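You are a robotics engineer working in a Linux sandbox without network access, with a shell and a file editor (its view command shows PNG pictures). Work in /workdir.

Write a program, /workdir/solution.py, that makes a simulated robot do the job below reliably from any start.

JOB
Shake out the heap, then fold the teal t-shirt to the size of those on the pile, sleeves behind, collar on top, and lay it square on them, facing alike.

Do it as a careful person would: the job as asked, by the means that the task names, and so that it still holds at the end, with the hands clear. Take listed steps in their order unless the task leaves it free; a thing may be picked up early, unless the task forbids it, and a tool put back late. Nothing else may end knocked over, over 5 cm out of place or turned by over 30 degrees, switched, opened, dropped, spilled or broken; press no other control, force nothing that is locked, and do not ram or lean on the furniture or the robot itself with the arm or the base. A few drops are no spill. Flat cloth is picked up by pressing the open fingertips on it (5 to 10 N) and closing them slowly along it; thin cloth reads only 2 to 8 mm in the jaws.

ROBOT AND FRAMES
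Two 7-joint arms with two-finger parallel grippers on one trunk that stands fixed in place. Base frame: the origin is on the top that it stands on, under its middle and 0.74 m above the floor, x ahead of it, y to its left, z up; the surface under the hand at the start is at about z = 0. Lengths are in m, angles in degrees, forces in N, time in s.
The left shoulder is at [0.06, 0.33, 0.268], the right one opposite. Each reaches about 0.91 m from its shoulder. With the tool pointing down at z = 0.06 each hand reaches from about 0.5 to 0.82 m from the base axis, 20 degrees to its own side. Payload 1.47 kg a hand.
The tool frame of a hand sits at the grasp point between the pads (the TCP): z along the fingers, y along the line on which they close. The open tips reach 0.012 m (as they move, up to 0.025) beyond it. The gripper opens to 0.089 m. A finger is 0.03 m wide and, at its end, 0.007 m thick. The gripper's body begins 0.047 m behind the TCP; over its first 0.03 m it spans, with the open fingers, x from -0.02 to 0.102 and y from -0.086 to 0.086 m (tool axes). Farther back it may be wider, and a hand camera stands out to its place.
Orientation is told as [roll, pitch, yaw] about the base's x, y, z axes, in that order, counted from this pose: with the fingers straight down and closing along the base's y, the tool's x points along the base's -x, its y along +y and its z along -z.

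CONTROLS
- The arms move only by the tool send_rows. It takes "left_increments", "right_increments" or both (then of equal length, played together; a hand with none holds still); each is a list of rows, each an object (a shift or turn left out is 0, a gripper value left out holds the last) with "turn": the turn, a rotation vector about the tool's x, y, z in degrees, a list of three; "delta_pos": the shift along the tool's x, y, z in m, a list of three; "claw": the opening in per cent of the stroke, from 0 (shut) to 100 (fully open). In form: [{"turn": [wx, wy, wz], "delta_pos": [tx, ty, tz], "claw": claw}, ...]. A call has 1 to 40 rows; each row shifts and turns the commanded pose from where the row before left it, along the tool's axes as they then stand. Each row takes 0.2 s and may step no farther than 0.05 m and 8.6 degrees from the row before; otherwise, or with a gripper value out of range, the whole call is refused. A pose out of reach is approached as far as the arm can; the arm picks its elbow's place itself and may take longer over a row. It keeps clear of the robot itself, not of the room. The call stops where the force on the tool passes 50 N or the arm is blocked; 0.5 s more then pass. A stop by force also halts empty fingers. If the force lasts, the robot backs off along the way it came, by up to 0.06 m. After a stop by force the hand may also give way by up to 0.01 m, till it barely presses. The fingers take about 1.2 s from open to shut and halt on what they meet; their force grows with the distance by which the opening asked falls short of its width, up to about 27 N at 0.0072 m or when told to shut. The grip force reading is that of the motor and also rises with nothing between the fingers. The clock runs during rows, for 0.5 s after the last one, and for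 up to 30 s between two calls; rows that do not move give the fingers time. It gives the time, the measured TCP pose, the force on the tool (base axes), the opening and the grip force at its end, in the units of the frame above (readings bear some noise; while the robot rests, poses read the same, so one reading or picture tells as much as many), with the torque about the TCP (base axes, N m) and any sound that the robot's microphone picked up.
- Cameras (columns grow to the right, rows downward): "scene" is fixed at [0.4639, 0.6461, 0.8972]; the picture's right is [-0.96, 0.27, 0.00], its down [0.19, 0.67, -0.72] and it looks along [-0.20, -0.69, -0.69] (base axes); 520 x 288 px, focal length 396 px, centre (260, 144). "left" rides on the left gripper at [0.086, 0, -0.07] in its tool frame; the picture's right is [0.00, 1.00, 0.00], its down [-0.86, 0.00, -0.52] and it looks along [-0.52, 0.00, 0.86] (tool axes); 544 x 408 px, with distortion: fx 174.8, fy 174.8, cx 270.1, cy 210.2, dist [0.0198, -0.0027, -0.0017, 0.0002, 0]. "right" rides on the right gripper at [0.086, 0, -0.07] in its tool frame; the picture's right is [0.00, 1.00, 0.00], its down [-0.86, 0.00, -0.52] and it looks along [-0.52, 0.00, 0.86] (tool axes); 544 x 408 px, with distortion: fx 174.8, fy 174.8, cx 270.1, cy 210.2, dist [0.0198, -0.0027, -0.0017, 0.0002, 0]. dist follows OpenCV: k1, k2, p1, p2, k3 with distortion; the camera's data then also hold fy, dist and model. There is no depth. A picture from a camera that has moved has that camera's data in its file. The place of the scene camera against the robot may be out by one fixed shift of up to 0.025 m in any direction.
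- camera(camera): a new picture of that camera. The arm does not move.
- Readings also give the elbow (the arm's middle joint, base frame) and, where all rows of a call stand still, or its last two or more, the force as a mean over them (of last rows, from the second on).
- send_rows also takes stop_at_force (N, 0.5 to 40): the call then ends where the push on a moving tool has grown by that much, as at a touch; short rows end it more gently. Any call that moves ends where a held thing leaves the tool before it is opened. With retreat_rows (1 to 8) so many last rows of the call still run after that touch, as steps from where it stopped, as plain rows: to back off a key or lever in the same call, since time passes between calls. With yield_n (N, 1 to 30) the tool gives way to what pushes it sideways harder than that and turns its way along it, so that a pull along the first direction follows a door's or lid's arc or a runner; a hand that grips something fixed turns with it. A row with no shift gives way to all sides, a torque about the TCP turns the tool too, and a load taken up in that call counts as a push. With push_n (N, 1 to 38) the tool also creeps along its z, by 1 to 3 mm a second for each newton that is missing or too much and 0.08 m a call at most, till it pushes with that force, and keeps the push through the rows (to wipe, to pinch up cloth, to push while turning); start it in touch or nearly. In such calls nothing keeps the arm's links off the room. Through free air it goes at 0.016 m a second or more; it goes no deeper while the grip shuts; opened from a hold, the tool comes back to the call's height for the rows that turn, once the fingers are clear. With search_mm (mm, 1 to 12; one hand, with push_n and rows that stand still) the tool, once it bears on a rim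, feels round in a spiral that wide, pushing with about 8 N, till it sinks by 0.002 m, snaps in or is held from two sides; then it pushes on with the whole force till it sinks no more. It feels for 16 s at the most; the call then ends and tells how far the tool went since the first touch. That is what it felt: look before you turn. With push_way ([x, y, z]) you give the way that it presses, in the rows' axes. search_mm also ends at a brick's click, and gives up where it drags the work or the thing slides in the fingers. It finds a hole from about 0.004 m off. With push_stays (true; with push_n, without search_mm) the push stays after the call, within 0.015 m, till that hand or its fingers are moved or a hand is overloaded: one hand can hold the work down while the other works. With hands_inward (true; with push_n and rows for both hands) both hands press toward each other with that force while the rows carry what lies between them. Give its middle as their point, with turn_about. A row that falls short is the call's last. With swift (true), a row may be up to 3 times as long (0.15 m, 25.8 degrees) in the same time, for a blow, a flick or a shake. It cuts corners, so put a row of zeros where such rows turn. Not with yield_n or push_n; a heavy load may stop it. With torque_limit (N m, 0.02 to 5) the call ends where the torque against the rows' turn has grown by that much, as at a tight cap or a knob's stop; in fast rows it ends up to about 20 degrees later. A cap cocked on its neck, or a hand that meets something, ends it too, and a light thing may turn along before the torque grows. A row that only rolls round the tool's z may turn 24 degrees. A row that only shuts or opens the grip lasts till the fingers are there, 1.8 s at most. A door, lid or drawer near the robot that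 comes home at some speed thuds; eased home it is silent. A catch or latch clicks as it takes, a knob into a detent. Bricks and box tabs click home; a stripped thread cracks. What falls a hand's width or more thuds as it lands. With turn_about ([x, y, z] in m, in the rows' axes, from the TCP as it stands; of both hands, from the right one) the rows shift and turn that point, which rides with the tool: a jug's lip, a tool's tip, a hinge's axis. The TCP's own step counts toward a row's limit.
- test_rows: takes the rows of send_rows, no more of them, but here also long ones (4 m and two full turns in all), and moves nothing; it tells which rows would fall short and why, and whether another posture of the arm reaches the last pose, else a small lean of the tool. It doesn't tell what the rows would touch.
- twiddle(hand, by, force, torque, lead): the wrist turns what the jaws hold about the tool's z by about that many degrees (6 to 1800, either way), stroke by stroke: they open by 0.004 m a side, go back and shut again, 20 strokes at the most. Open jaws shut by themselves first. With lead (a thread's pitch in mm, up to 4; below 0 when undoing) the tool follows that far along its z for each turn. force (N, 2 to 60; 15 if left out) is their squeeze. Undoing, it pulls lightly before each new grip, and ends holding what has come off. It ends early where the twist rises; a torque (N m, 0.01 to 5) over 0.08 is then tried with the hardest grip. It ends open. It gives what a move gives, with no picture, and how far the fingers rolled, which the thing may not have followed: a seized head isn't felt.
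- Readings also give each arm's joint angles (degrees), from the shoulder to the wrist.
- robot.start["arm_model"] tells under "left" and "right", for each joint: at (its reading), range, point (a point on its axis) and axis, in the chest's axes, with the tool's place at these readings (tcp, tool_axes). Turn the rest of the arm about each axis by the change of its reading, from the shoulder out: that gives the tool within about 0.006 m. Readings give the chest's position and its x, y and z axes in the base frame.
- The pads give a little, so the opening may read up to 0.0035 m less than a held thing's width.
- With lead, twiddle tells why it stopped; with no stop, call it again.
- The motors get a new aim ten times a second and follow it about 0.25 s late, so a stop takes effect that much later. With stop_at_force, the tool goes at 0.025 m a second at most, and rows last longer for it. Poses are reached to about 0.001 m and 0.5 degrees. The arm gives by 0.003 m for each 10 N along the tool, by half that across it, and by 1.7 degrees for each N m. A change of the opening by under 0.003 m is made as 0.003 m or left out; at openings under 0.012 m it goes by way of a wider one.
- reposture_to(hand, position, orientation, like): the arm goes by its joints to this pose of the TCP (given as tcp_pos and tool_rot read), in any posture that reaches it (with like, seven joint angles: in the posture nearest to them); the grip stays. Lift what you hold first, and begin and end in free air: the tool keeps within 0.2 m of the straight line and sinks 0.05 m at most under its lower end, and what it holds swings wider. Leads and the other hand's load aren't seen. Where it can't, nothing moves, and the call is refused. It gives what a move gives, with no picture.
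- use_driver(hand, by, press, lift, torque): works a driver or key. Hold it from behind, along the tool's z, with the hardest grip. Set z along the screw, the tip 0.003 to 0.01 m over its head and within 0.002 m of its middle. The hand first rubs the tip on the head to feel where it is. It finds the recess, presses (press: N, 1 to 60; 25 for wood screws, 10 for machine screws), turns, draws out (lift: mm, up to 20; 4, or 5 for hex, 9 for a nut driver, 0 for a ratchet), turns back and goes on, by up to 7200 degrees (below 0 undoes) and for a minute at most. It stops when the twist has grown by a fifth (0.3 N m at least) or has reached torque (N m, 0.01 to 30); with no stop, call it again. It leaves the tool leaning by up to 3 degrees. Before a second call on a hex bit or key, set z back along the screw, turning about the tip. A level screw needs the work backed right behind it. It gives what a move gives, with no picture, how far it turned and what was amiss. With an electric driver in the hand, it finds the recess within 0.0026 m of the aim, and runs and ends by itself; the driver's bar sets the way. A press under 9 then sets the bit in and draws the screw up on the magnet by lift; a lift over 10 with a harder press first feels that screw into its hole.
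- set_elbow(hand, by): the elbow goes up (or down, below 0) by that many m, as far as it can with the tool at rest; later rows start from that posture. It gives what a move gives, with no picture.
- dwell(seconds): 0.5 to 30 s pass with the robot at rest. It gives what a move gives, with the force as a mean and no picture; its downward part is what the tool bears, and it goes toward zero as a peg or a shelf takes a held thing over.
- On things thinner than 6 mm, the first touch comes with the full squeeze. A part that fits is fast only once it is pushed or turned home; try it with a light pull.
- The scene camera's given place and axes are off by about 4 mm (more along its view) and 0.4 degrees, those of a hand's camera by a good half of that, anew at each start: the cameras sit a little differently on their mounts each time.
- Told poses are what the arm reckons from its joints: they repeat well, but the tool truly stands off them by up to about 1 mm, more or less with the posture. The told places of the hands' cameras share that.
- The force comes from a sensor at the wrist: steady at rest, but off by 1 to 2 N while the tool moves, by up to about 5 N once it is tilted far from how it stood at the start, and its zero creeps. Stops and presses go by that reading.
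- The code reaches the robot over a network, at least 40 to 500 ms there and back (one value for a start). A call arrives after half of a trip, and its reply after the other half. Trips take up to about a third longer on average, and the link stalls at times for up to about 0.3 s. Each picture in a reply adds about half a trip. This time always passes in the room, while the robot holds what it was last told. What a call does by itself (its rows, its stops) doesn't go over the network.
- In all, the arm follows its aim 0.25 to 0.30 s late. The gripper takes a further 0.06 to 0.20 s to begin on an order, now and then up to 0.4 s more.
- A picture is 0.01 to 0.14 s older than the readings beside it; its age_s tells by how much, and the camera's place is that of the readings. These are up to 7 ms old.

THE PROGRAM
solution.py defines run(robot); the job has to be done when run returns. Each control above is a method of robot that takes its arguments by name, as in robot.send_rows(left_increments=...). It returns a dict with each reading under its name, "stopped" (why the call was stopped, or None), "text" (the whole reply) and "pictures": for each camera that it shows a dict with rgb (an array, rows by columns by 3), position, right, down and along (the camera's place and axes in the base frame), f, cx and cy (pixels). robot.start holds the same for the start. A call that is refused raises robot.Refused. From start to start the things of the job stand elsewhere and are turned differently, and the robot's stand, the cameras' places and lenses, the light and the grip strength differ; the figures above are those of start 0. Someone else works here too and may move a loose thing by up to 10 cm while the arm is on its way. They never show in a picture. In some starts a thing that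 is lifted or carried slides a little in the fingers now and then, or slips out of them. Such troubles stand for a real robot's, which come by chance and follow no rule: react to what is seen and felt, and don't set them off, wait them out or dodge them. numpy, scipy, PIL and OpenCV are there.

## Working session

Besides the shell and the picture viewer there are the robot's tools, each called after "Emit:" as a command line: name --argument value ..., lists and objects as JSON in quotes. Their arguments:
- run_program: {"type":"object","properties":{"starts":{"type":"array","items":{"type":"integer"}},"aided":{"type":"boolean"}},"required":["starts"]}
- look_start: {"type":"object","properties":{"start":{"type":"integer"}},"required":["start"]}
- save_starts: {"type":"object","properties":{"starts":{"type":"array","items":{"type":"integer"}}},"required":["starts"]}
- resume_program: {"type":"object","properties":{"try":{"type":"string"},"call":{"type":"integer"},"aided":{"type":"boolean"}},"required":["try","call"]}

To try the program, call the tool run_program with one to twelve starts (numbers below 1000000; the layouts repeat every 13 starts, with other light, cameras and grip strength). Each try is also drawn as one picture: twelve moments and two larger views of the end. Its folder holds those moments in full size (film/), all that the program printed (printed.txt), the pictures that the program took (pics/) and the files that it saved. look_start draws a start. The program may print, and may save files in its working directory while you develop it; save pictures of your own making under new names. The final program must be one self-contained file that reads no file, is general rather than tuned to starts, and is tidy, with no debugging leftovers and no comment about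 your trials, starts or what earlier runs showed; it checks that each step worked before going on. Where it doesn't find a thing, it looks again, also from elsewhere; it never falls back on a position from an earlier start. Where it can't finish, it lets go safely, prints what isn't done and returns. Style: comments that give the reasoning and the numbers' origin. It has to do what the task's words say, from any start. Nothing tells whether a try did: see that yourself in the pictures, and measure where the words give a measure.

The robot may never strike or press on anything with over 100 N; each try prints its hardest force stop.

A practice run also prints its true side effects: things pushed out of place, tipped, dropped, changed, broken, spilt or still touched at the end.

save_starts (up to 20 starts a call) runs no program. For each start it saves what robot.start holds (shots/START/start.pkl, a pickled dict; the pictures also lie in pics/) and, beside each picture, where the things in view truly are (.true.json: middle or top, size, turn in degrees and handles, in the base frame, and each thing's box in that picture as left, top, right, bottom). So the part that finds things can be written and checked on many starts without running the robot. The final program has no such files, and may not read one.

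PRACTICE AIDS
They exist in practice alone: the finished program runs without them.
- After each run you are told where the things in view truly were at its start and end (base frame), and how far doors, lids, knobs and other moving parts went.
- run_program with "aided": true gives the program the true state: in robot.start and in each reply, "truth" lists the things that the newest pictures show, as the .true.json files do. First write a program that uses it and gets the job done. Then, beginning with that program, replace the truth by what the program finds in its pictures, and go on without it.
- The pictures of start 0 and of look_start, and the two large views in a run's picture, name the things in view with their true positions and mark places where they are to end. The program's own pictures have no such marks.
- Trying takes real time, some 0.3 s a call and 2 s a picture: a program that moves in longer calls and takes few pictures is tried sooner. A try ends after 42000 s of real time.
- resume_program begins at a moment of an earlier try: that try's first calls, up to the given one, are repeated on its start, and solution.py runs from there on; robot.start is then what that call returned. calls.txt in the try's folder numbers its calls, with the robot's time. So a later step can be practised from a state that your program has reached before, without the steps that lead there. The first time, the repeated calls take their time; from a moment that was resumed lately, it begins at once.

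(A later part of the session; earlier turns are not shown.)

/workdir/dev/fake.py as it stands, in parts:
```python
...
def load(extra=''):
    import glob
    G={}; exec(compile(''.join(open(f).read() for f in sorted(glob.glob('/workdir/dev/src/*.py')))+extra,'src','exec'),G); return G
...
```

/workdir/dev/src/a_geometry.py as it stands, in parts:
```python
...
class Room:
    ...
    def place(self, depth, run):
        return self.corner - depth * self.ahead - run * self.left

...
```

```bash
cd /workdir/dev; cat why.py st.py fake.py tf2.py mont.py start9.py | cut -c1-260; ls ../runs/007_start2 ../runs/007_start2/film; cat ../runs/007_start2/log.txt | cut -c1-220
```

```text
def why(b,legs):
    hands=list(legs[0]); ways={h:b.aim[h][None] for h in hands}
    for leg in legs:
        n=len(next(iter(leg.values()))); ways={h:np.vstack([w,leg[h] if h in leg else w[[-1]*n]]) for h,w in ways.items()}
    paths=subdivide(np.array(list(ways.values())),0.04,12); B={}; out=[]
    for h,p in zip(hands,paths):
        arm=b.arms[h]; q,nim=arm.follow(b.joints(h),p[None]); q=q[0]; balls=B[h]=arm.balls(q); room=b.room; R=Arm.RADII
        depth,z=room.depth(balls),balls[...,2]; o,be=depth-room.SHELF_DEPTH,room.SHELF_HEIGHT-z-np.maximum(.04-.27*depth,0)
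        T={'wall':depth-R,'side':1.2-room.run(balls)-R,'shelf':np.where((o>0)&(be>0),np.hypot(o,be),np.maximum(o,be))-R,
           'post':np.min([from_segment(balls,a,c)-r for a,c,r in room.POST],0)-R,'table':(z-R+.01)[:,:-1],
           'lim':.002*(np.degrees(np.minimum(q-arm.limits[:,0],arm.limits[:,1]-q))-4),'elbow':.002*(np.degrees(q[:,3:4])-34),
           'own':(from_segment(balls,[*arm.base,0],[*arm.base,.3])-.07-R)[:,Arm.WRIST:],'other':from_segment(balls,[*b.arms[OTHER[h]].base,0],[*b.arms[OTHER[h]].base,.3])-.065-R,
           'nimble':nim[0][:,None]-.015,'short':.03-10*np.linalg.norm(arm.forward(q)[0]-p[:,:3],axis=1)[:,None]}
        for k,t in T.items():
            if t.min()<0.008:
                i,j=np.unravel_index(t.argmin(),t.shape); out.append(f"{h} {k}[{j}] {t.min():.3f} at {i}/{len(p)} d{room.depth(p[i]):.2f} r{room.run(p[i]):.2f} z{p[i,2]:.2f} yaw{p[i,3]:.0f} lean{p[i,4:].round()} q{np.degrees(q[i]).round().astype(int).tolist()}
    for h in HANDS:
        if h not in B: B[h]=b.balls(h)
    n=nearest(B['left'],B['right'])
    if n.min()<0.008: out.append(f'arms {n.min():.3f} at {n.argmin()}/{len(n)}')
    return out
_search=Body.search
def _s(self,steps):
    r=_search(self,steps)
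    if r[1]<0.0: print('  WHY',round(float(r[1]),3),'\n      '.join(why(self,r[0])))
    return r
Body.search=_s
import fake,pickle,sys,re,numpy as np
G=fake.load(); R=pickle.load(open('/workdir/dev/rooms.pkl','rb'))
def states(run): return [eval(l,{'array':np.array,'np':np}) for l in open(f'/workdir/runs/{run}/state.txt')]
def body(run,st):
    i=int(run.split('start')[1])%13; r=fake.Fake(i,G); b=G['Body'](r); b.room=G['Room'](R[i]['corner'],R[i]['angle']); b.reading.update(st); b.aim={h:b.measured(h) for h in G['HANDS']}; return b
if __name__=='__main__':
    import glob
    for run in ['006_start9']+[f'007_start{s}' for s in (0,1,2,3,4,5,6,7,8,10,11,12)]:
        for st in states(run):
            b=body(run,st); stop=st['stopped'] and 'limit' in st['stopped']
            for h in G['HANDS']:
                B=b.balls(h); d=b.room.depth(B)-G['Arm'].RADII; k=d.argmin()
                if (stop and h in st['stopped']) or d.min()<0.006:
                    ax=G['pose_axes'](b.aim[h]); 
                    print(run,st['n'],h,'STOP' if stop and h in st['stopped'] else '    ','ball',k,'gap %.3f'%d[k],'tipd %.3f z %.3f'%(b.room.depth(b.aim[h]),b.aim[h][2]),'wall dir in tool',(ax.T@np.r_[b.room.ahead,0]).round(2),'F',st[h+'_wrist_force'],'g',st[
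"""kinematic stand-in for the robot (no cloth)"""
import pickle,sys,numpy as np
sys.path.insert(0,'/workdir/dev')
class Fake:
    class Refused(Exception): pass
    def __init__(s,i,G):
        s.G=G; s.start=pickle.load(open(f'/workdir/shots/{i}/start.pkl','rb')); s.state={k:v for k,v in s.start.items() if k not in('pictures',)}
        s.arms={h:G['Arm'](s.start['arm_model'][h],np.array(s.start['chest position'])) for h in G['HANDS']}
        s.q={h:s.arms[h].at.copy() for h in s.arms}; s.clock=0; s.render=None
    def send_rows(s,**kw):
        Rot=s.G['Rotation']; n=0
        for h in s.arms:
            rows=kw.get(h+'_increments')
            if not rows: continue
            if 'stop_at_force' in kw: rows=rows[:4]
            n=len(rows); assert n<=40
            p,R,_,_=s.arms[h].forward(s.q[h][None]); R=R[0]; p=p[0]-.025*R[:,2]; P=[]; k=3 if kw.get('swift') else 1
            for r in rows:
                assert np.linalg.norm(r['delta_pos'])<=0.05*k+1e-9,r; assert np.linalg.norm(r['turn'])<=8.6*k,r
                p=p+R@r['delta_pos']; R=R@Rot.from_rotvec(r['turn'],degrees=True).as_matrix(); P.append(s.G['pose_from'](p+.025*R[:,2],R))
                if 'claw' in r: s.state[h+'_finger_gap']=max(0.004,r['claw']*0.00089)
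            q,_=s.arms[h].follow(s.q[h],np.array(P+P[-1:])[None]); s.q[h]=q[0,-1]
            p,R,_,_=s.arms[h].forward(s.q[h][None])
            s.state[h+'_tcp_pos']=(p[0]-.025*R[0][:,2]).round(4).tolist(); s.state[h+'_tool_rot']=Rot.from_matrix(R[0]@s.G['TOOL_DOWN']).as_euler('xyz',degrees=True).round(2).tolist(); s.state[h+'_joint angles']=np.degrees(s.q[h]).round(1).tolist()
        s.clock+=0.2*n+0.6; s.state['clock']=round(s.clock,1)
        return {**s.state,'pictures':{}}
    def reposture_to(s,hand,position,orientation,like):
        s.q[hand]=np.radians(like); s.state[hand+'_joint angles']=np.round(like,1).tolist(); s.clock+=2; s.state['clock']=round(s.clock,1); s.reposts=getattr(s,'reposts',0)+1
        return {**s.state,'pictures':{}}
    def camera(s,camera):
        p=dict(s.start['pictures'][camera])
        if camera!='scene':
            t,R,_,_=s.arms[camera].forward(s.q[camera][None]); t,R=t[0],R[0]
            p.update(position=t+R@[0.086,0,-0.095],right=R@[0,1,0],down=R@[-0.856,0,-0.517],along=R@[-0.517,0,0.856])
        if s.render: p['rgb']=s.render(p)
        return {'pictures':{camera:p},'stopped':None}
def load(extra=''):
    import glob
    G={}; exec(compile(''.join(open(f).read() for f in sorted(glob.glob('/workdir/dev/src/*.py')))+extra,'src','exec'),G); return G
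def painter(G,polys):
    import cv2
    def render(p):
        im=np.full(p['rgb'].shape,150,np.uint8)
        for poly in polys():
            poly=np.asarray(poly); dense=np.concatenate([np.linspace(poly[i-1],poly[i],12) for i in range(len(poly))])
            u,v,_=G['project'](p,np.column_stack([dense,np.full(len(dense),.003)]))
            cv2.fillPoly(im,[np.clip(np.stack([u,v],1),-3000,3000).astype(np.int32)],(35,125,115))
        return im
    return render
import sys,os,fake,pickle,numpy as np
os.makedirs('/tmp/fk',exist_ok=True)
src=''.join(open('/workdir/dev/'+f).read() for f in ['dbg.py','why.py','common.py','start9.py','e4.py','e5.py'])
R=pickle.load(open('/workdir/dev/rooms.pkl','rb'))
os.chdir('/tmp/fk')
for i in map(int,sys.argv[1:]):
    import time; t0=time.process_time(); G=fake.load(src); log=[]; G['print']=lambda *a:log.append(' '.join(map(str,a)))
    r=fake.Fake(i,G); room=G['Room'](R[i]['corner'],R[i]['angle']); P=room.place
    heap=[c[:2] for c in [t for t in R[i]['T'].values() if t['name']=='teal t-shirt'][0]['corners']]
    T=[(.02,.25),(.02,.53),(.27,.53),(.25,.58),(.32,.61),(.39,.53),(.40,.39),(.39,.25),(.32,.17),(.25,.2),(.27,.25)]
    SS=[(.33,.25),(.33,.53),(.1,.53),(.02,.6),(.02,.18),(.1,.25)]
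    st={'poly':heap,'n':0}
    r.render=fake.painter(G,lambda:[st['poly']])
    tr={'name':'teal t-shirt','own_corners':[[*P(*SS[k]),0] for k in(0,1,3,4)],'neck':[0,0,0],'lies_open':1,'top_z':0}
    r.start['truth']=[tr]
    L=G['Logged'](r)
    def say(t):
        log.append('  '+t)
        if t=='trailed': st['poly']=[P(*p) for p in[(.14,.1),(.08,.4),(.16,.53),(.22,.4)]]
        if t=='laid':
            st['n']+=1; S=SS if st['n']==1 else T; st['poly']=[P(*p) for p in S]
            if st['n']>1: tr['own_corners']=[[*P(*T[k]),0] for k in(0,1,4,8)]
    L.say=say
    try: G['fresh'](L); res='ok'
    except G['Failure'] as f: res='FAIL '+str(f)
    print(i,res,'t',L.clock,'reposts',getattr(r,'reposts',0),'cpu',round(time.process_time()-t0),[l.split('plan')[1].split(']')[-1].strip() for l in log if 'plan' in l])
    if res!='ok': print('\n'.join([l for l in log if 'WHY' in l][-2:]))
import sys,os
from PIL import Image, ImageDraw
def mont(files,out,cols=3,w=544):
    ims=[Image.open(f).convert('RGB') for f in files]
    ims=[i.resize((w,int(i.height*w/i.width)),Image.LANCZOS) for i in ims]
    h=max(i.height for i in ims); rows=(len(ims)+cols-1)//cols
    W=Image.new('RGB',(w*min(cols,len(ims)),h*rows))
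    for k,(i,f) in enumerate(zip(ims,files)):
        ImageDraw.Draw(i).text((3,3),os.path.basename(f),fill=(255,255,0))
        W.paste(i,((k%cols)*w,(k//cols)*h))
    W.save(out)
if __name__=='__main__':
    a=sys.argv[1:]; cols=3; w=544
    while a[0].startswith('-'):
        if a[0]=='-c': cols=int(a[1])
        if a[0]=='-w': w=int(a[1])
        a=a[2:]
    mont(a,'/workdir/dev/m.png',cols,w)

START9={'arm_model': {'left': {'at': [35.87, -6.11, 17.97, 114.7, 1.91, 71.14, -126.87], 'range': [[-175.0, 175.0], [-116.0, 118.0], [-175.0, 175.0], [-3.0, 181.0], [-175.0, 175.0], [-95.0, 178.0], [-175.0, 175.0]], 'point': [[0.06, 0.33, 0.0], [0.06, 0.33, 0.
../runs/007_start2:
calls.txt
film
film.png
log.txt
pics
printed.txt
solution.py
state.txt
v01_survey.pkl
v01_survey.png
v02_tip.pkl
v02_tip.png
v03_spread.pkl
v03_spread.png

../runs/007_start2/film:
00_0s.png
01_7s.png
02_15s.png
03_21s.png
04_27s.png
05_36s.png
06_36s.png
07_42s.png
08_48s.png
09_54s.png
10_63s.png
11_63s.png
room [0.49485222 0.39651139] 0.75
[1] t=2.7 real=5 | L [0.172, 0.184, 0.281] F[0.0, -0.1, -0.2] g40.2 | R [0.245, -0.374, 0.268] F[-0.2, -0.2, 0.0] g40.6
[2] cam left
[3] cam right
    view v01_survey
   hang plan [0.149 0.008] 0.011 8.3 cpu 0.8
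[4] t=7.1 real=16 | L [0.149, 0.008, 0.042] F[-0.3, -0.2, 0.3] g49.9
[5] t=11.6 real=97 | L [0.15, 0.006, 0.027] F[1.2, -0.5, 5.7] g4.3
[6] t=15.1 real=167 | L [0.316, -0.19, 0.507] F[-0.3, 0.0, -0.6] g3.9
    hung corners [[0.366, -0.22, 0.026], [0.273, -0.167, 0.194], [0.332, -0.21, 0.498], [0.328, -0.169, 0.07]] neck [0.343, -0.098, 0.309] open 0.1 top 0.509
[7] t=17.4 real=208 | L [0.316, -0.189, 0.508] F[-0.2, -0.1, -0.5] g3.9
    shaken corners [[0.364, -0.159, 0.022], [0.275, -0.202, 0.186], [0.332, -0.209, 0.499], [0.306, -0.157, 0.064]] neck [0.271, -0.109, 0.311] open 0.09 top 0.509
[8] t=21.0 real=315 | L [0.357, 0.273, 0.051] F[0.1, -0.3, -0.1] g3.5
    trailed corners [[0.391, -0.092, 0.009], [0.3, 0.045, 0.016], [0.357, 0.295, 0.034], [0.303, -0.065, 0.008]] neck [0.255, 0.182, 0.002] open 0.38 top 0.074
[9] t=23.6 real=406 | R [0.329, -0.065, 0.301] F[0.0, -0.5, -0.3] g40.6
[10] cam right
    view v02_tip
length 0.370551171662557
  WHY -0.001 left wall[19] -0.001 at 38/39 d0.03 r0.20 z0.01 yaw249 lean[21. 21.] q[-66, -60, 107, 141, 58, 31, 67]
   spread plan 0.39 -0.001 23.0 cpu 1.6
[11] t=27.4 real=536 | L [0.357, 0.273, 0.052] F[0.3, -0.1, 0.0] g3.5 | R [0.381, -0.079, 0.04] F[-0.3, -0.9, 0.2] g40.6
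[12] t=35.9 real=795 | R [0.381, -0.076, 0.029] F[-0.5, 0.7, 7.5] g4.3
[13] t=39.2 real=884 | L [0.101, 0.194, 0.434] F[-0.1, -0.2, -0.5] g3.5 | R [0.113, -0.184, 0.434] F[0.1, -0.1, 0.1] g3.9
    lifted corners [[0.126, -0.196, 0.422], [0.052, -0.042, 0.257], [0.108, 0.182, 0.409], [0.078, -0.056, 0.104]] neck [0.094, 0.162, 0.24] open 0.19 top 0.439
[14] t=41.7 real=957 | L [0.101, 0.229, 0.433] F[-0.3, -1.9, -0.2] g3.5 | R [0.114, -0.218, 0.435] F[0.3, 1.6, 0.3] g3.9 STOP stopped in row 9 (right hand): the force on the tool changed by as much as was asked; the comm
    stretched 0.440 corners [[0.127, -0.23, 0.422], [0.078, -0.03, 0.284], [0.108, 0.217, 0.409], [0.085, -0.057, 0.128]] neck [0.089, 0.17, 0.25] open 0.17 top 0.44
[15] t=43.6 real=1005 | L [0.099, 0.219, 0.432] F[0.0, -0.6, -0.5] g3.5 | R [0.112, -0.208, 0.436] F[-0.1, 0.2, -0.2] g3.9
    shaken corners [[0.126, -0.22, 0.423], [0.076, -0.033, 0.261], [0.107, 0.207, 0.408], [0.05, -0.057, 0.123]] neck [0.085, 0.168, 0.246] open 0.21 top 0.439
[16] t=47.8 real=1116 | L [0.455, 0.202, 0.032] F[-0.3, -0.8, 0.7] g3.5 | R [0.461, -0.19, 0.034] F[-0.9, 0.4, 6.1] g3.9
    laid corners [[0.477, -0.205, 0.038], [0.33, -0.034, 0.02], [0.469, 0.213, 0.01], [0.195, -0.072, 0.008]] neck [0.292, 0.167, 0.002] open 0.62 top 0.05
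[17] t=50.5 real=1200 | L [0.456, 0.202, 0.033] F[0.2, 0.1, 2.9] g40.2 | R [0.461, -0.19, 0.035] F[0.2, 0.1, 1.0] g40.2
[18] t=53.9 real=1237 | L [0.263, 0.114, 0.299] F[0.0, 0.2, -0.1] g39.8 | R [0.187, -0.1, 0.296] F[0.0, -0.8, 0.0] g40.2
[19] cam left
[20] cam right
[21] t=56.4 real=1243 | L [0.263, 0.114, 0.299] F[-0.1, 0.1, 0.0] g39.8
    view v03_spread
    spread corners [[0.493, -0.208, 0.031], [0.333, -0.031, 0.02], [0.474, 0.224, 0.033], [0.197, -0.072, 0.008]] neck [0.288, 0.167, 0.002] open 0.64 top 0.042
hem inside [0.00824621 0.04833218] 0.23859798825639747
  WHY -0.002 left wall[21] -0.002 at 8/40 d0.03 r0.14 z0.06 yaw-138 lean[27. 24.] q[21, 1, 0, 149, -71, 34, 126]
   spread plan 0.39 0.008 23.5 cpu 2.1
[22] t=63.0 real=1259 | L [0.46, 0.254, 0.115] F[-0.4, 0.3, -0.2] g39.8 | R [0.217, -0.063, 0.112] F[-0.3, -0.4, -0.8] g40.2 STOP stopped in row 19 (left hand): the force on the tool passed its limit at 50 N (the reading
FAILED stopped in row 19 (left hand): the force on the tool passed its limit at 50 N (the readings are from after the stop); the commanded pose is now the measured one
```

View /workdir/start0/pics/000_scene.png

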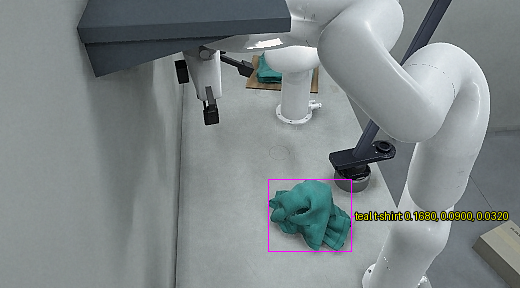

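```bash
cd /workdir/dev; ls ../runs/007_start*/v*.png ../runs/006_start9/v*.png | tr '\n' ' '; cat > crop.py <<'E'
import sys,os
from PIL import Image, ImageDraw
a=sys.argv[1:]; cols=4; box=(40,0,400,260); z=1
while a[0].startswith('-'):
    if a[0]=='-c': cols=int(a[1])
    if a[0]=='-b': box=eval(a[1])
    if a[0]=='-z': z=float(a[1])
    a=a[2:]
ims=[Image.open(f).convert('RGB').crop(box) for f in a]; ims=[i.resize((int(i.width*z),int(i.height*z)),Image.LANCZOS) for i in ims]; w,h=ims[0].size
W=Image.new('RGB',(w*min(cols,len(ims)),h*((len(ims)+cols-1)//cols)))
for k,(i,f) in enumerate(zip(ims,a)):
    ImageDraw.Draw(i).text((3,h-12),f.split('/')[-2]+' '+os.path.basename(f)[:-4],fill=(255,255,0)); W.paste(i,((k%cols)*w,(k//cols)*h))
W.save('/workdir/dev/m.png')
E
python crop.py -c 4 ../runs/007_start*/v03*.png ../runs/007_start*/v0[45]*.png
```

```text
../runs/007_start0/v01_survey.png ../runs/007_start0/v02_tip.png ../runs/007_start0/v03_spread.png ../runs/007_start0/v04_flat.png ../runs/007_start1/v01_survey.png ../runs/007_start1/v02_tip.png ../runs/007_start1/v03_tip.png ../runs/007_start1/v04_tip.png ../runs/007_start1/v05_spread.png ../runs/007_start1/v06_spread.png ../runs/007_start1/v07_flat.png ../runs/007_start10/v01_survey.png ../runs/007_start10/v02_tip.png ../runs/007_start10/v03_spread.png ../runs/007_start10/v04_spread.png ../runs/007_start11/v01_survey.png ../runs/007_start11/v02_tip.png ../runs/007_start11/v03_spread.png ../runs/007_start12/v01_survey.png ../runs/007_start12/v02_tip.png ../runs/007_start12/v03_spread.png ../runs/007_start12/v04_spread.png ../runs/007_start2/v01_survey.png ../runs/007_start2/v02_tip.png ../runs/007_start2/v03_spread.png ../runs/007_start3/v01_survey.png ../runs/007_start3/v02_tip.png ../runs/007_start3/v03_spread.png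 ../runs/007_start3/v04_spread.png ../runs/007_start3/v05_flat.png ../runs/007_start4/v01_survey.png ../runs/007_start4/v02_tip.png ../runs/007_start4/v03_spread.png ../runs/007_start5/v01_survey.png ../runs/007_start5/v02_tip.png ../runs/007_start5/v03_spread.png ../runs/007_start5/v04_flat.png ../runs/007_start6/v01_survey.png ../runs/007_start6/v02_tip.png ../runs/007_start6/v03_spread.png ../runs/007_start6/v04_spread.png ../runs/007_start6/v05_flat.png ../runs/007_start7/v01_survey.png ../runs/007_start7/v02_tip.png ../runs/007_start7/v03_spread.png ../runs/007_start7/v04_spread.png ../runs/007_start7/v05_flat.png ../runs/007_start8/v01_survey.png ../runs/007_start8/v02_tip.png ../runs/007_start8/v03_spread.png ../runs/007_start8/v04_spread.png ../runs/007_start8/v05_flat.png ls: cannot access '../runs/006_start9/v*.png': No such file or directory
```

View /workdir/dev/m.png

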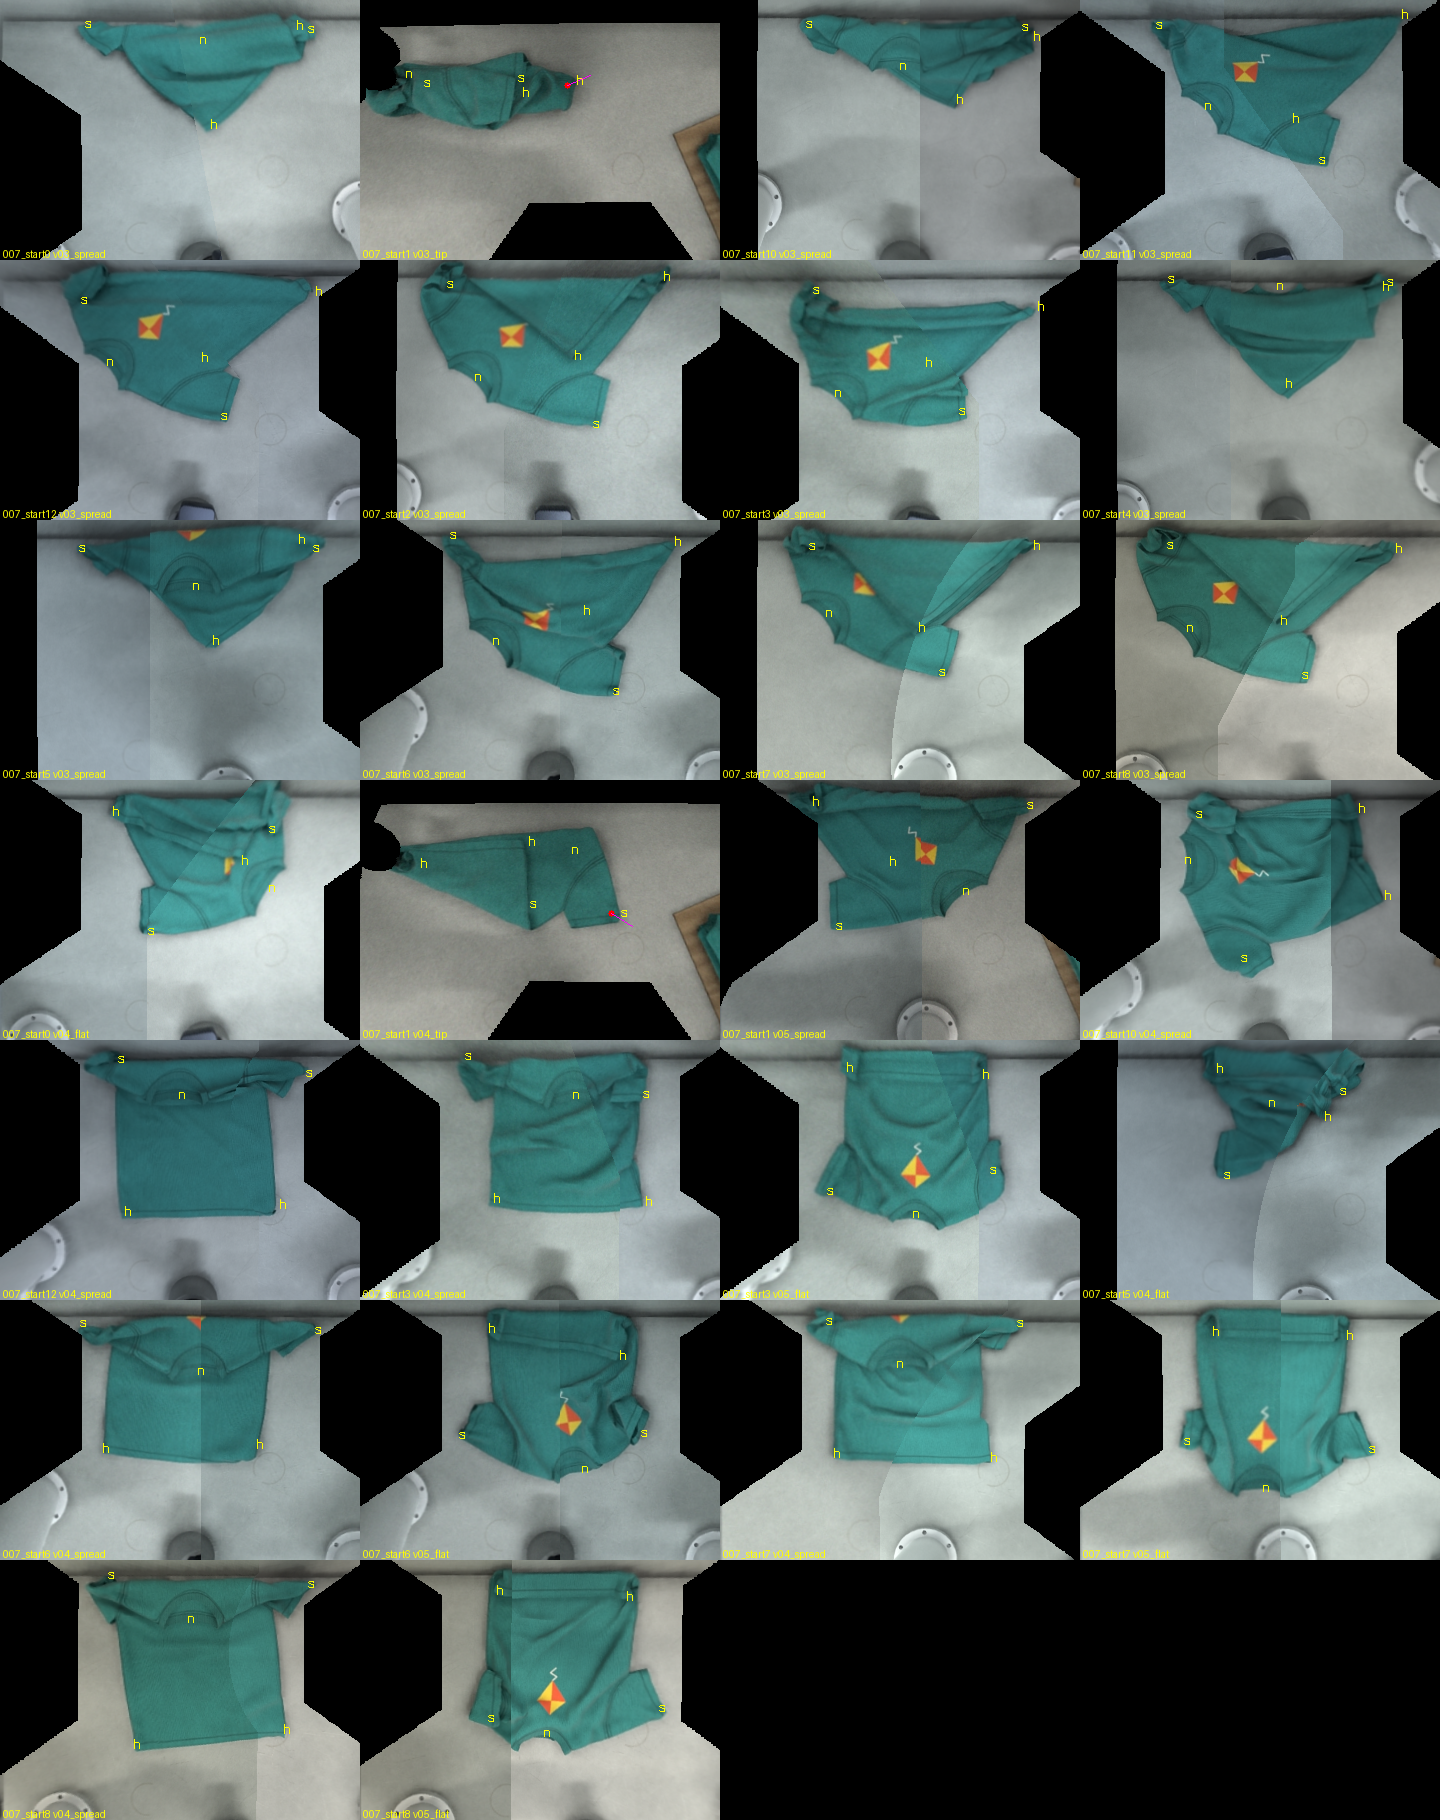

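```bash
cd /workdir/dev; python crop.py -c 6 -b "(80,90,300,300)" ../runs/007_start*/v01*.png; cp m.png m0.png; python crop.py -c 4 -b "(160,20,400,180)" -z 1.4 ../runs/007_start*/v02*.png
```

```text
(no output)
```

View /workdir/dev/m0.png

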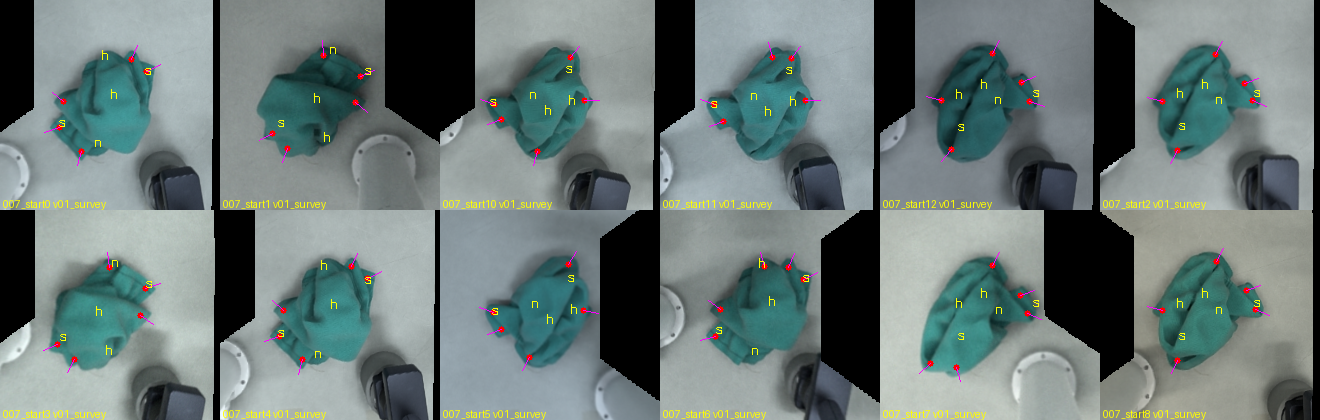

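View /workdir/dev/m.png

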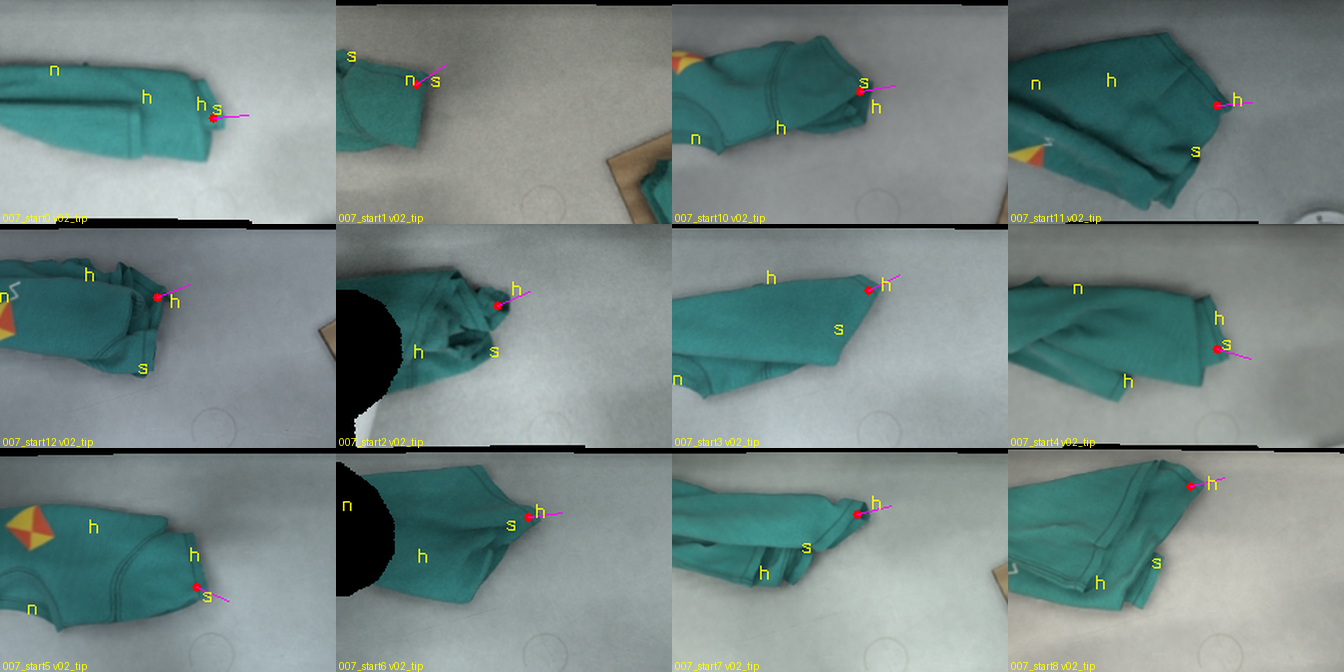

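```bash
cd /workdir/dev; cat > big.py <<'E'
import fake,pickle,sys,numpy as np,cv2
from PIL import Image
G=fake.load()
def view(f,height=0.004):
    D=pickle.load(open(f,'rb')); room=G['Room'](D['corner'],D['angle']); return G['TopView'](room,D['shots'],height),D
if __name__=='__main__':
    ims=[]
    for f in sys.argv[1:]:
        D=pickle.load(open('../runs/'+f+'.pkl','rb')); room=G['Room'](D['corner'],D['angle'])
        d,r=np.meshgrid(np.arange(-.02,.42,.0008),np.arange(.1,.68,.0008),indexing='ij'); P=np.dstack([room.place(d[...,None],r[...,None]),np.full(d.shape,.003)])
        im=np.zeros(d.shape+(3,),np.uint8); best=np.zeros(d.shape)
        for p,h in D['shots']:
            rgb,seen=G['sample'](p,p['rgb'],P,h); ray=p['position']-P; s=seen*ray[...,2]/np.linalg.norm(ray,axis=2); im[s>best]=rgb[s>best]; best=np.maximum(best,s)
        im=np.clip(im*1.5,0,255).astype(np.uint8)
        for x in np.arange(.1,.68,.05): cv2.line(im,(int((x-.1)/.0008),0),(int((x-.1)/.0008),8),(255,0,0))
        ims.append(im)
    if len(ims)%2: ims.append(ims[0]*0)
    Image.fromarray(np.vstack([np.hstack(ims[i:i+2]) for i in range(0,len(ims),2)])).save('m.png')
E
python big.py 007_start2/v03_spread 007_start8/v04_spread 007_start10/v04_spread 007_start8/v05_flat
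```

```text
(no output)
```

View /workdir/dev/m.png

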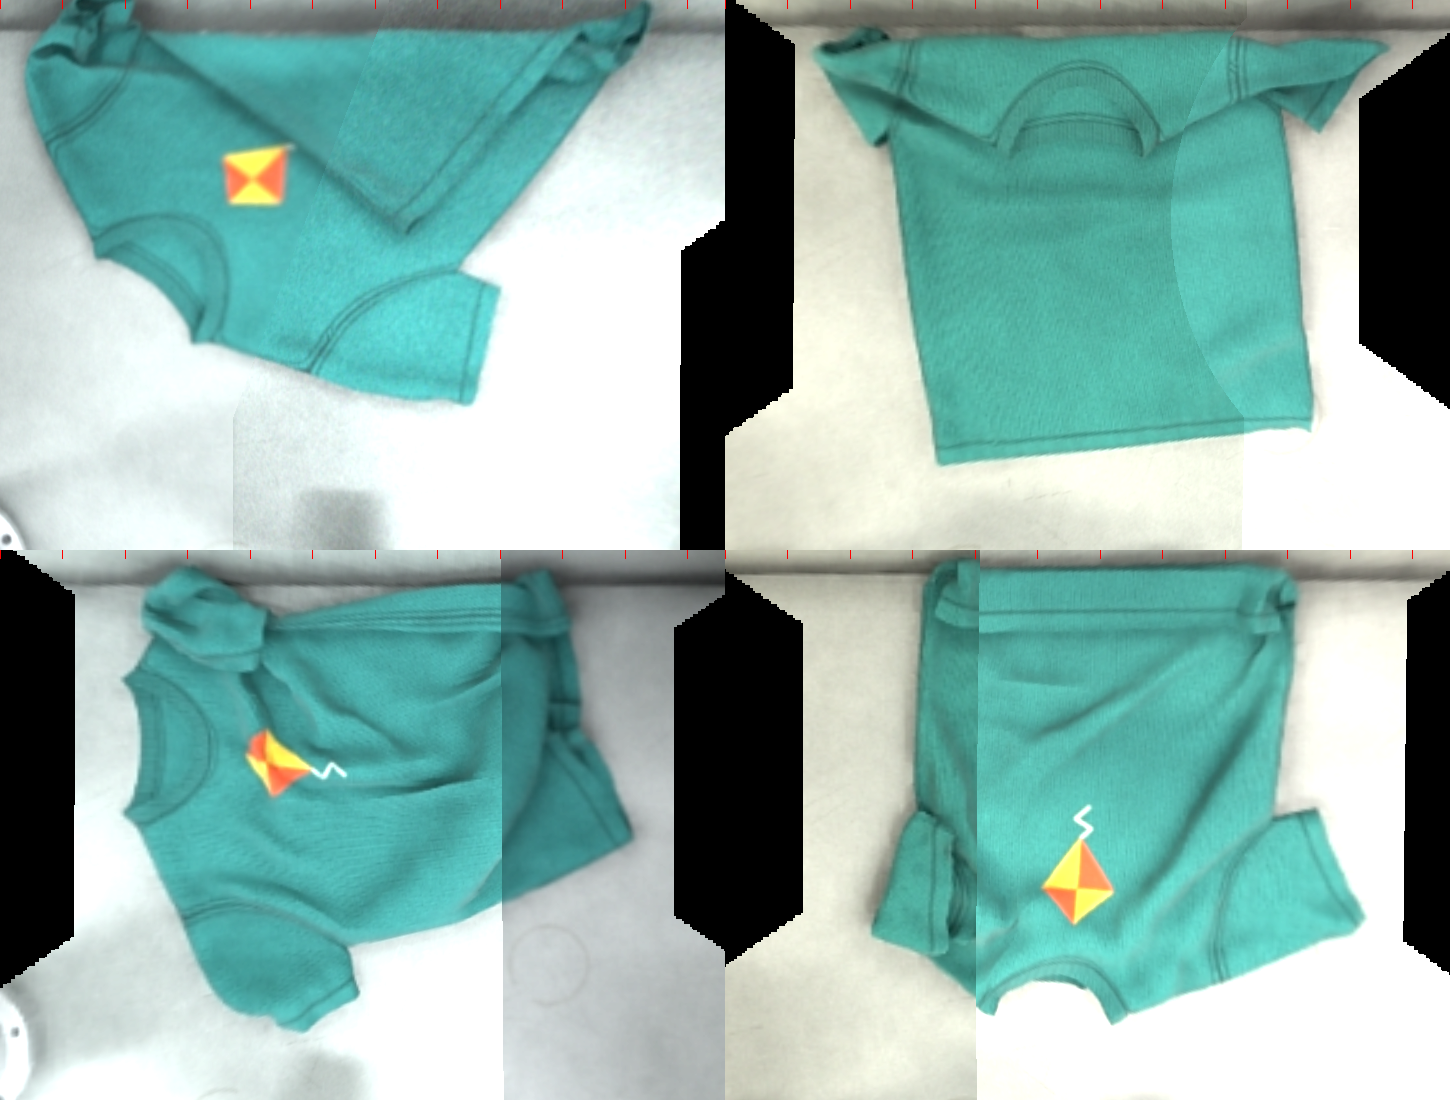

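```bash
cd /workdir/dev; python st.py | cut -c1-230; python mont.py -c 3 -w 520 ../runs/007_start2/film/1[01]*.png ../runs/007_start10/film/1[01]*.png ../runs/007_start11/film/1[01]*.png
```

```text
006_start9 9 right STOP ball 20 gap 0.010 tipd 0.037 z 0.018 wall dir in tool [-0.93 -0.32  0.15] F [-1.3, 0.9, 0.0] g 0.0028
007_start0 16 left      ball 19 gap 0.002 tipd 0.029 z 0.015 wall dir in tool [-0.09  0.91  0.41] F [-0.2, -0.3, 1.6] g 0.0041
007_start0 17 left      ball 19 gap 0.003 tipd 0.030 z 0.015 wall dir in tool [-0.09  0.91  0.41] F [-1.5, 1.1, 3.7] g 0.0403
007_start2 22 left STOP ball 20 gap 0.010 tipd 0.031 z 0.091 wall dir in tool [-0.95 -0.26  0.2 ] F [-0.4, 0.3, -0.2] g 0.0398
007_start4 28 left STOP ball 18 gap 0.017 tipd 0.036 z 0.019 wall dir in tool [-0.99 -0.04  0.15] F [-0.8, 0.6, -1.3] g 0.004
007_start5 24 right      ball 20 gap 0.005 tipd 0.023 z 0.013 wall dir in tool [-0.79 -0.5   0.35] F [0.3, -1.0, 9.8] g 0.006
007_start6 16 left      ball 19 gap 0.000 tipd 0.026 z 0.014 wall dir in tool [-0.27  0.87  0.42] F [-0.6, 1.3, 2.9] g 0.0032
007_start6 16 right      ball 19 gap 0.000 tipd 0.030 z 0.013 wall dir in tool [0.08 0.92 0.39] F [-0.6, -0.3, 2.3] g 0.0036
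007_start6 17 left      ball 19 gap -0.000 tipd 0.025 z 0.015 wall dir in tool [-0.27  0.87  0.42] F [-0.1, 0.4, 5.1] g 0.0401
007_start6 17 right      ball 19 gap -0.000 tipd 0.030 z 0.015 wall dir in tool [0.08 0.92 0.39] F [0.0, -0.8, 4.4] g 0.0405
007_start6 22 left      ball 23 gap 0.005 tipd 0.015 z 0.019 wall dir in tool [-0.86 -0.33  0.39] F [-0.1, 1.0, 2.5] g 0.0401
007_start6 23 left      ball 23 gap 0.005 tipd 0.015 z 0.008 wall dir in tool [-0.86 -0.33  0.39] F [-0.2, -0.4, 10.2] g 0.0409
007_start6 24 left      ball 23 gap 0.005 tipd 0.014 z 0.009 wall dir in tool [-0.86 -0.33  0.39] F [1.3, -1.7, 12.9] g 0.0047
007_start6 28 right      ball 19 gap 0.004 tipd 0.030 z 0.014 wall dir in tool [0.41 0.82 0.39] F [0.4, 0.5, 2.7] g 0.0032
007_start6 29 right      ball 19 gap 0.003 tipd 0.030 z 0.015 wall dir in tool [0.41 0.82 0.4 ] F [0.5, -0.6, 3.4] g 0.0409
007_start7 21 left      ball 20 gap 0.004 tipd 0.015 z 0.021 wall dir in tool [-0.66 -0.58  0.48] F [-3.1, -0.6, 0.6] g 0.0404
007_start7 22 left      ball 20 gap 0.002 tipd 0.012 z 0.010 wall dir in tool [-0.66 -0.58  0.48] F [-0.9, -2.3, 4.6] g 0.0396
007_start7 23 left      ball 20 gap 0.001 tipd 0.011 z 0.014 wall dir in tool [-0.65 -0.58  0.48] F [-1.1, -2.2, 9.7] g 0.0048
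007_start8 12 right      ball 20 gap 0.001 tipd 0.064 z 0.011 wall dir in tool [ 0.21 -0.98  0.01] F [-4.0, 0.3, 0.9] g 0.0393
007_start8 13 right      ball 20 gap -0.002 tipd 0.061 z 0.002 wall dir in tool [ 0.21 -0.98  0.  ] F [-0.3, 0.0, 6.9] g 0.0036
007_start10 16 right      ball 19 gap 0.000 tipd 0.031 z 0.016 wall dir in tool [-0.02  0.92  0.38] F [-1.6, 0.7, 7.4] g 0.0053
007_start10 17 right      ball 19 gap 0.003 tipd 0.033 z 0.016 wall dir in tool [-0.03  0.92  0.38] F [-2.9, -2.2, 2.4] g 0.0399
007_start10 23 left      ball 20 gap 0.005 tipd 0.018 z 0.012 wall dir in tool [-0.63 -0.62  0.47] F [1.6, -1.7, 6.9] g 0.0053
007_start10 32 right STOP ball 19 gap 0.014 tipd 0.033 z 0.095 wall dir in tool [-0.97  0.18  0.19] F [0.1, -0.2, 0.3] g 0.0399
007_start11 16 left      ball 20 gap 0.001 tipd 0.028 z 0.015 wall dir in tool [ 0.35 -0.85  0.4 ] F [-1.1, -0.4, 0.5] g 0.0036
007_start11 17 left      ball 20 gap 0.003 tipd 0.029 z 0.016 wall dir in tool [ 0.35 -0.85  0.4 ] F [-3.7, 1.5, 2.3] g 0.0396
007_start11 21 left STOP ball 23 gap 0.013 tipd 0.027 z 0.091 wall dir in tool [-0.97 -0.01  0.23] F [-0.2, 0.6, 0.0] g 0.0396
007_start12 16 right      ball 19 gap 0.003 tipd 0.030 z 0.015 wall dir in tool [-0.13  0.9   0.42] F [0.0, 1.7, 5.1] g 0.004
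007_start12 17 right      ball 19 gap 0.004 tipd 0.030 z 0.017 wall dir in tool [-0.13  0.9   0.42] F [1.1, 1.4, 3.3] g 0.0399
007_start12 23 left      ball 20 gap 0.005 tipd 0.018 z 0.011 wall dir in tool [-0.62 -0.63  0.47] F [1.5, -0.4, 5.4] g 0.0071
007_start12 38 right STOP ball 17 gap 0.017 tipd 0.037 z 0.017 wall dir in tool [-0.99  0.04  0.14] F [0.1, 1.8, 0.2] g 0.0036
```

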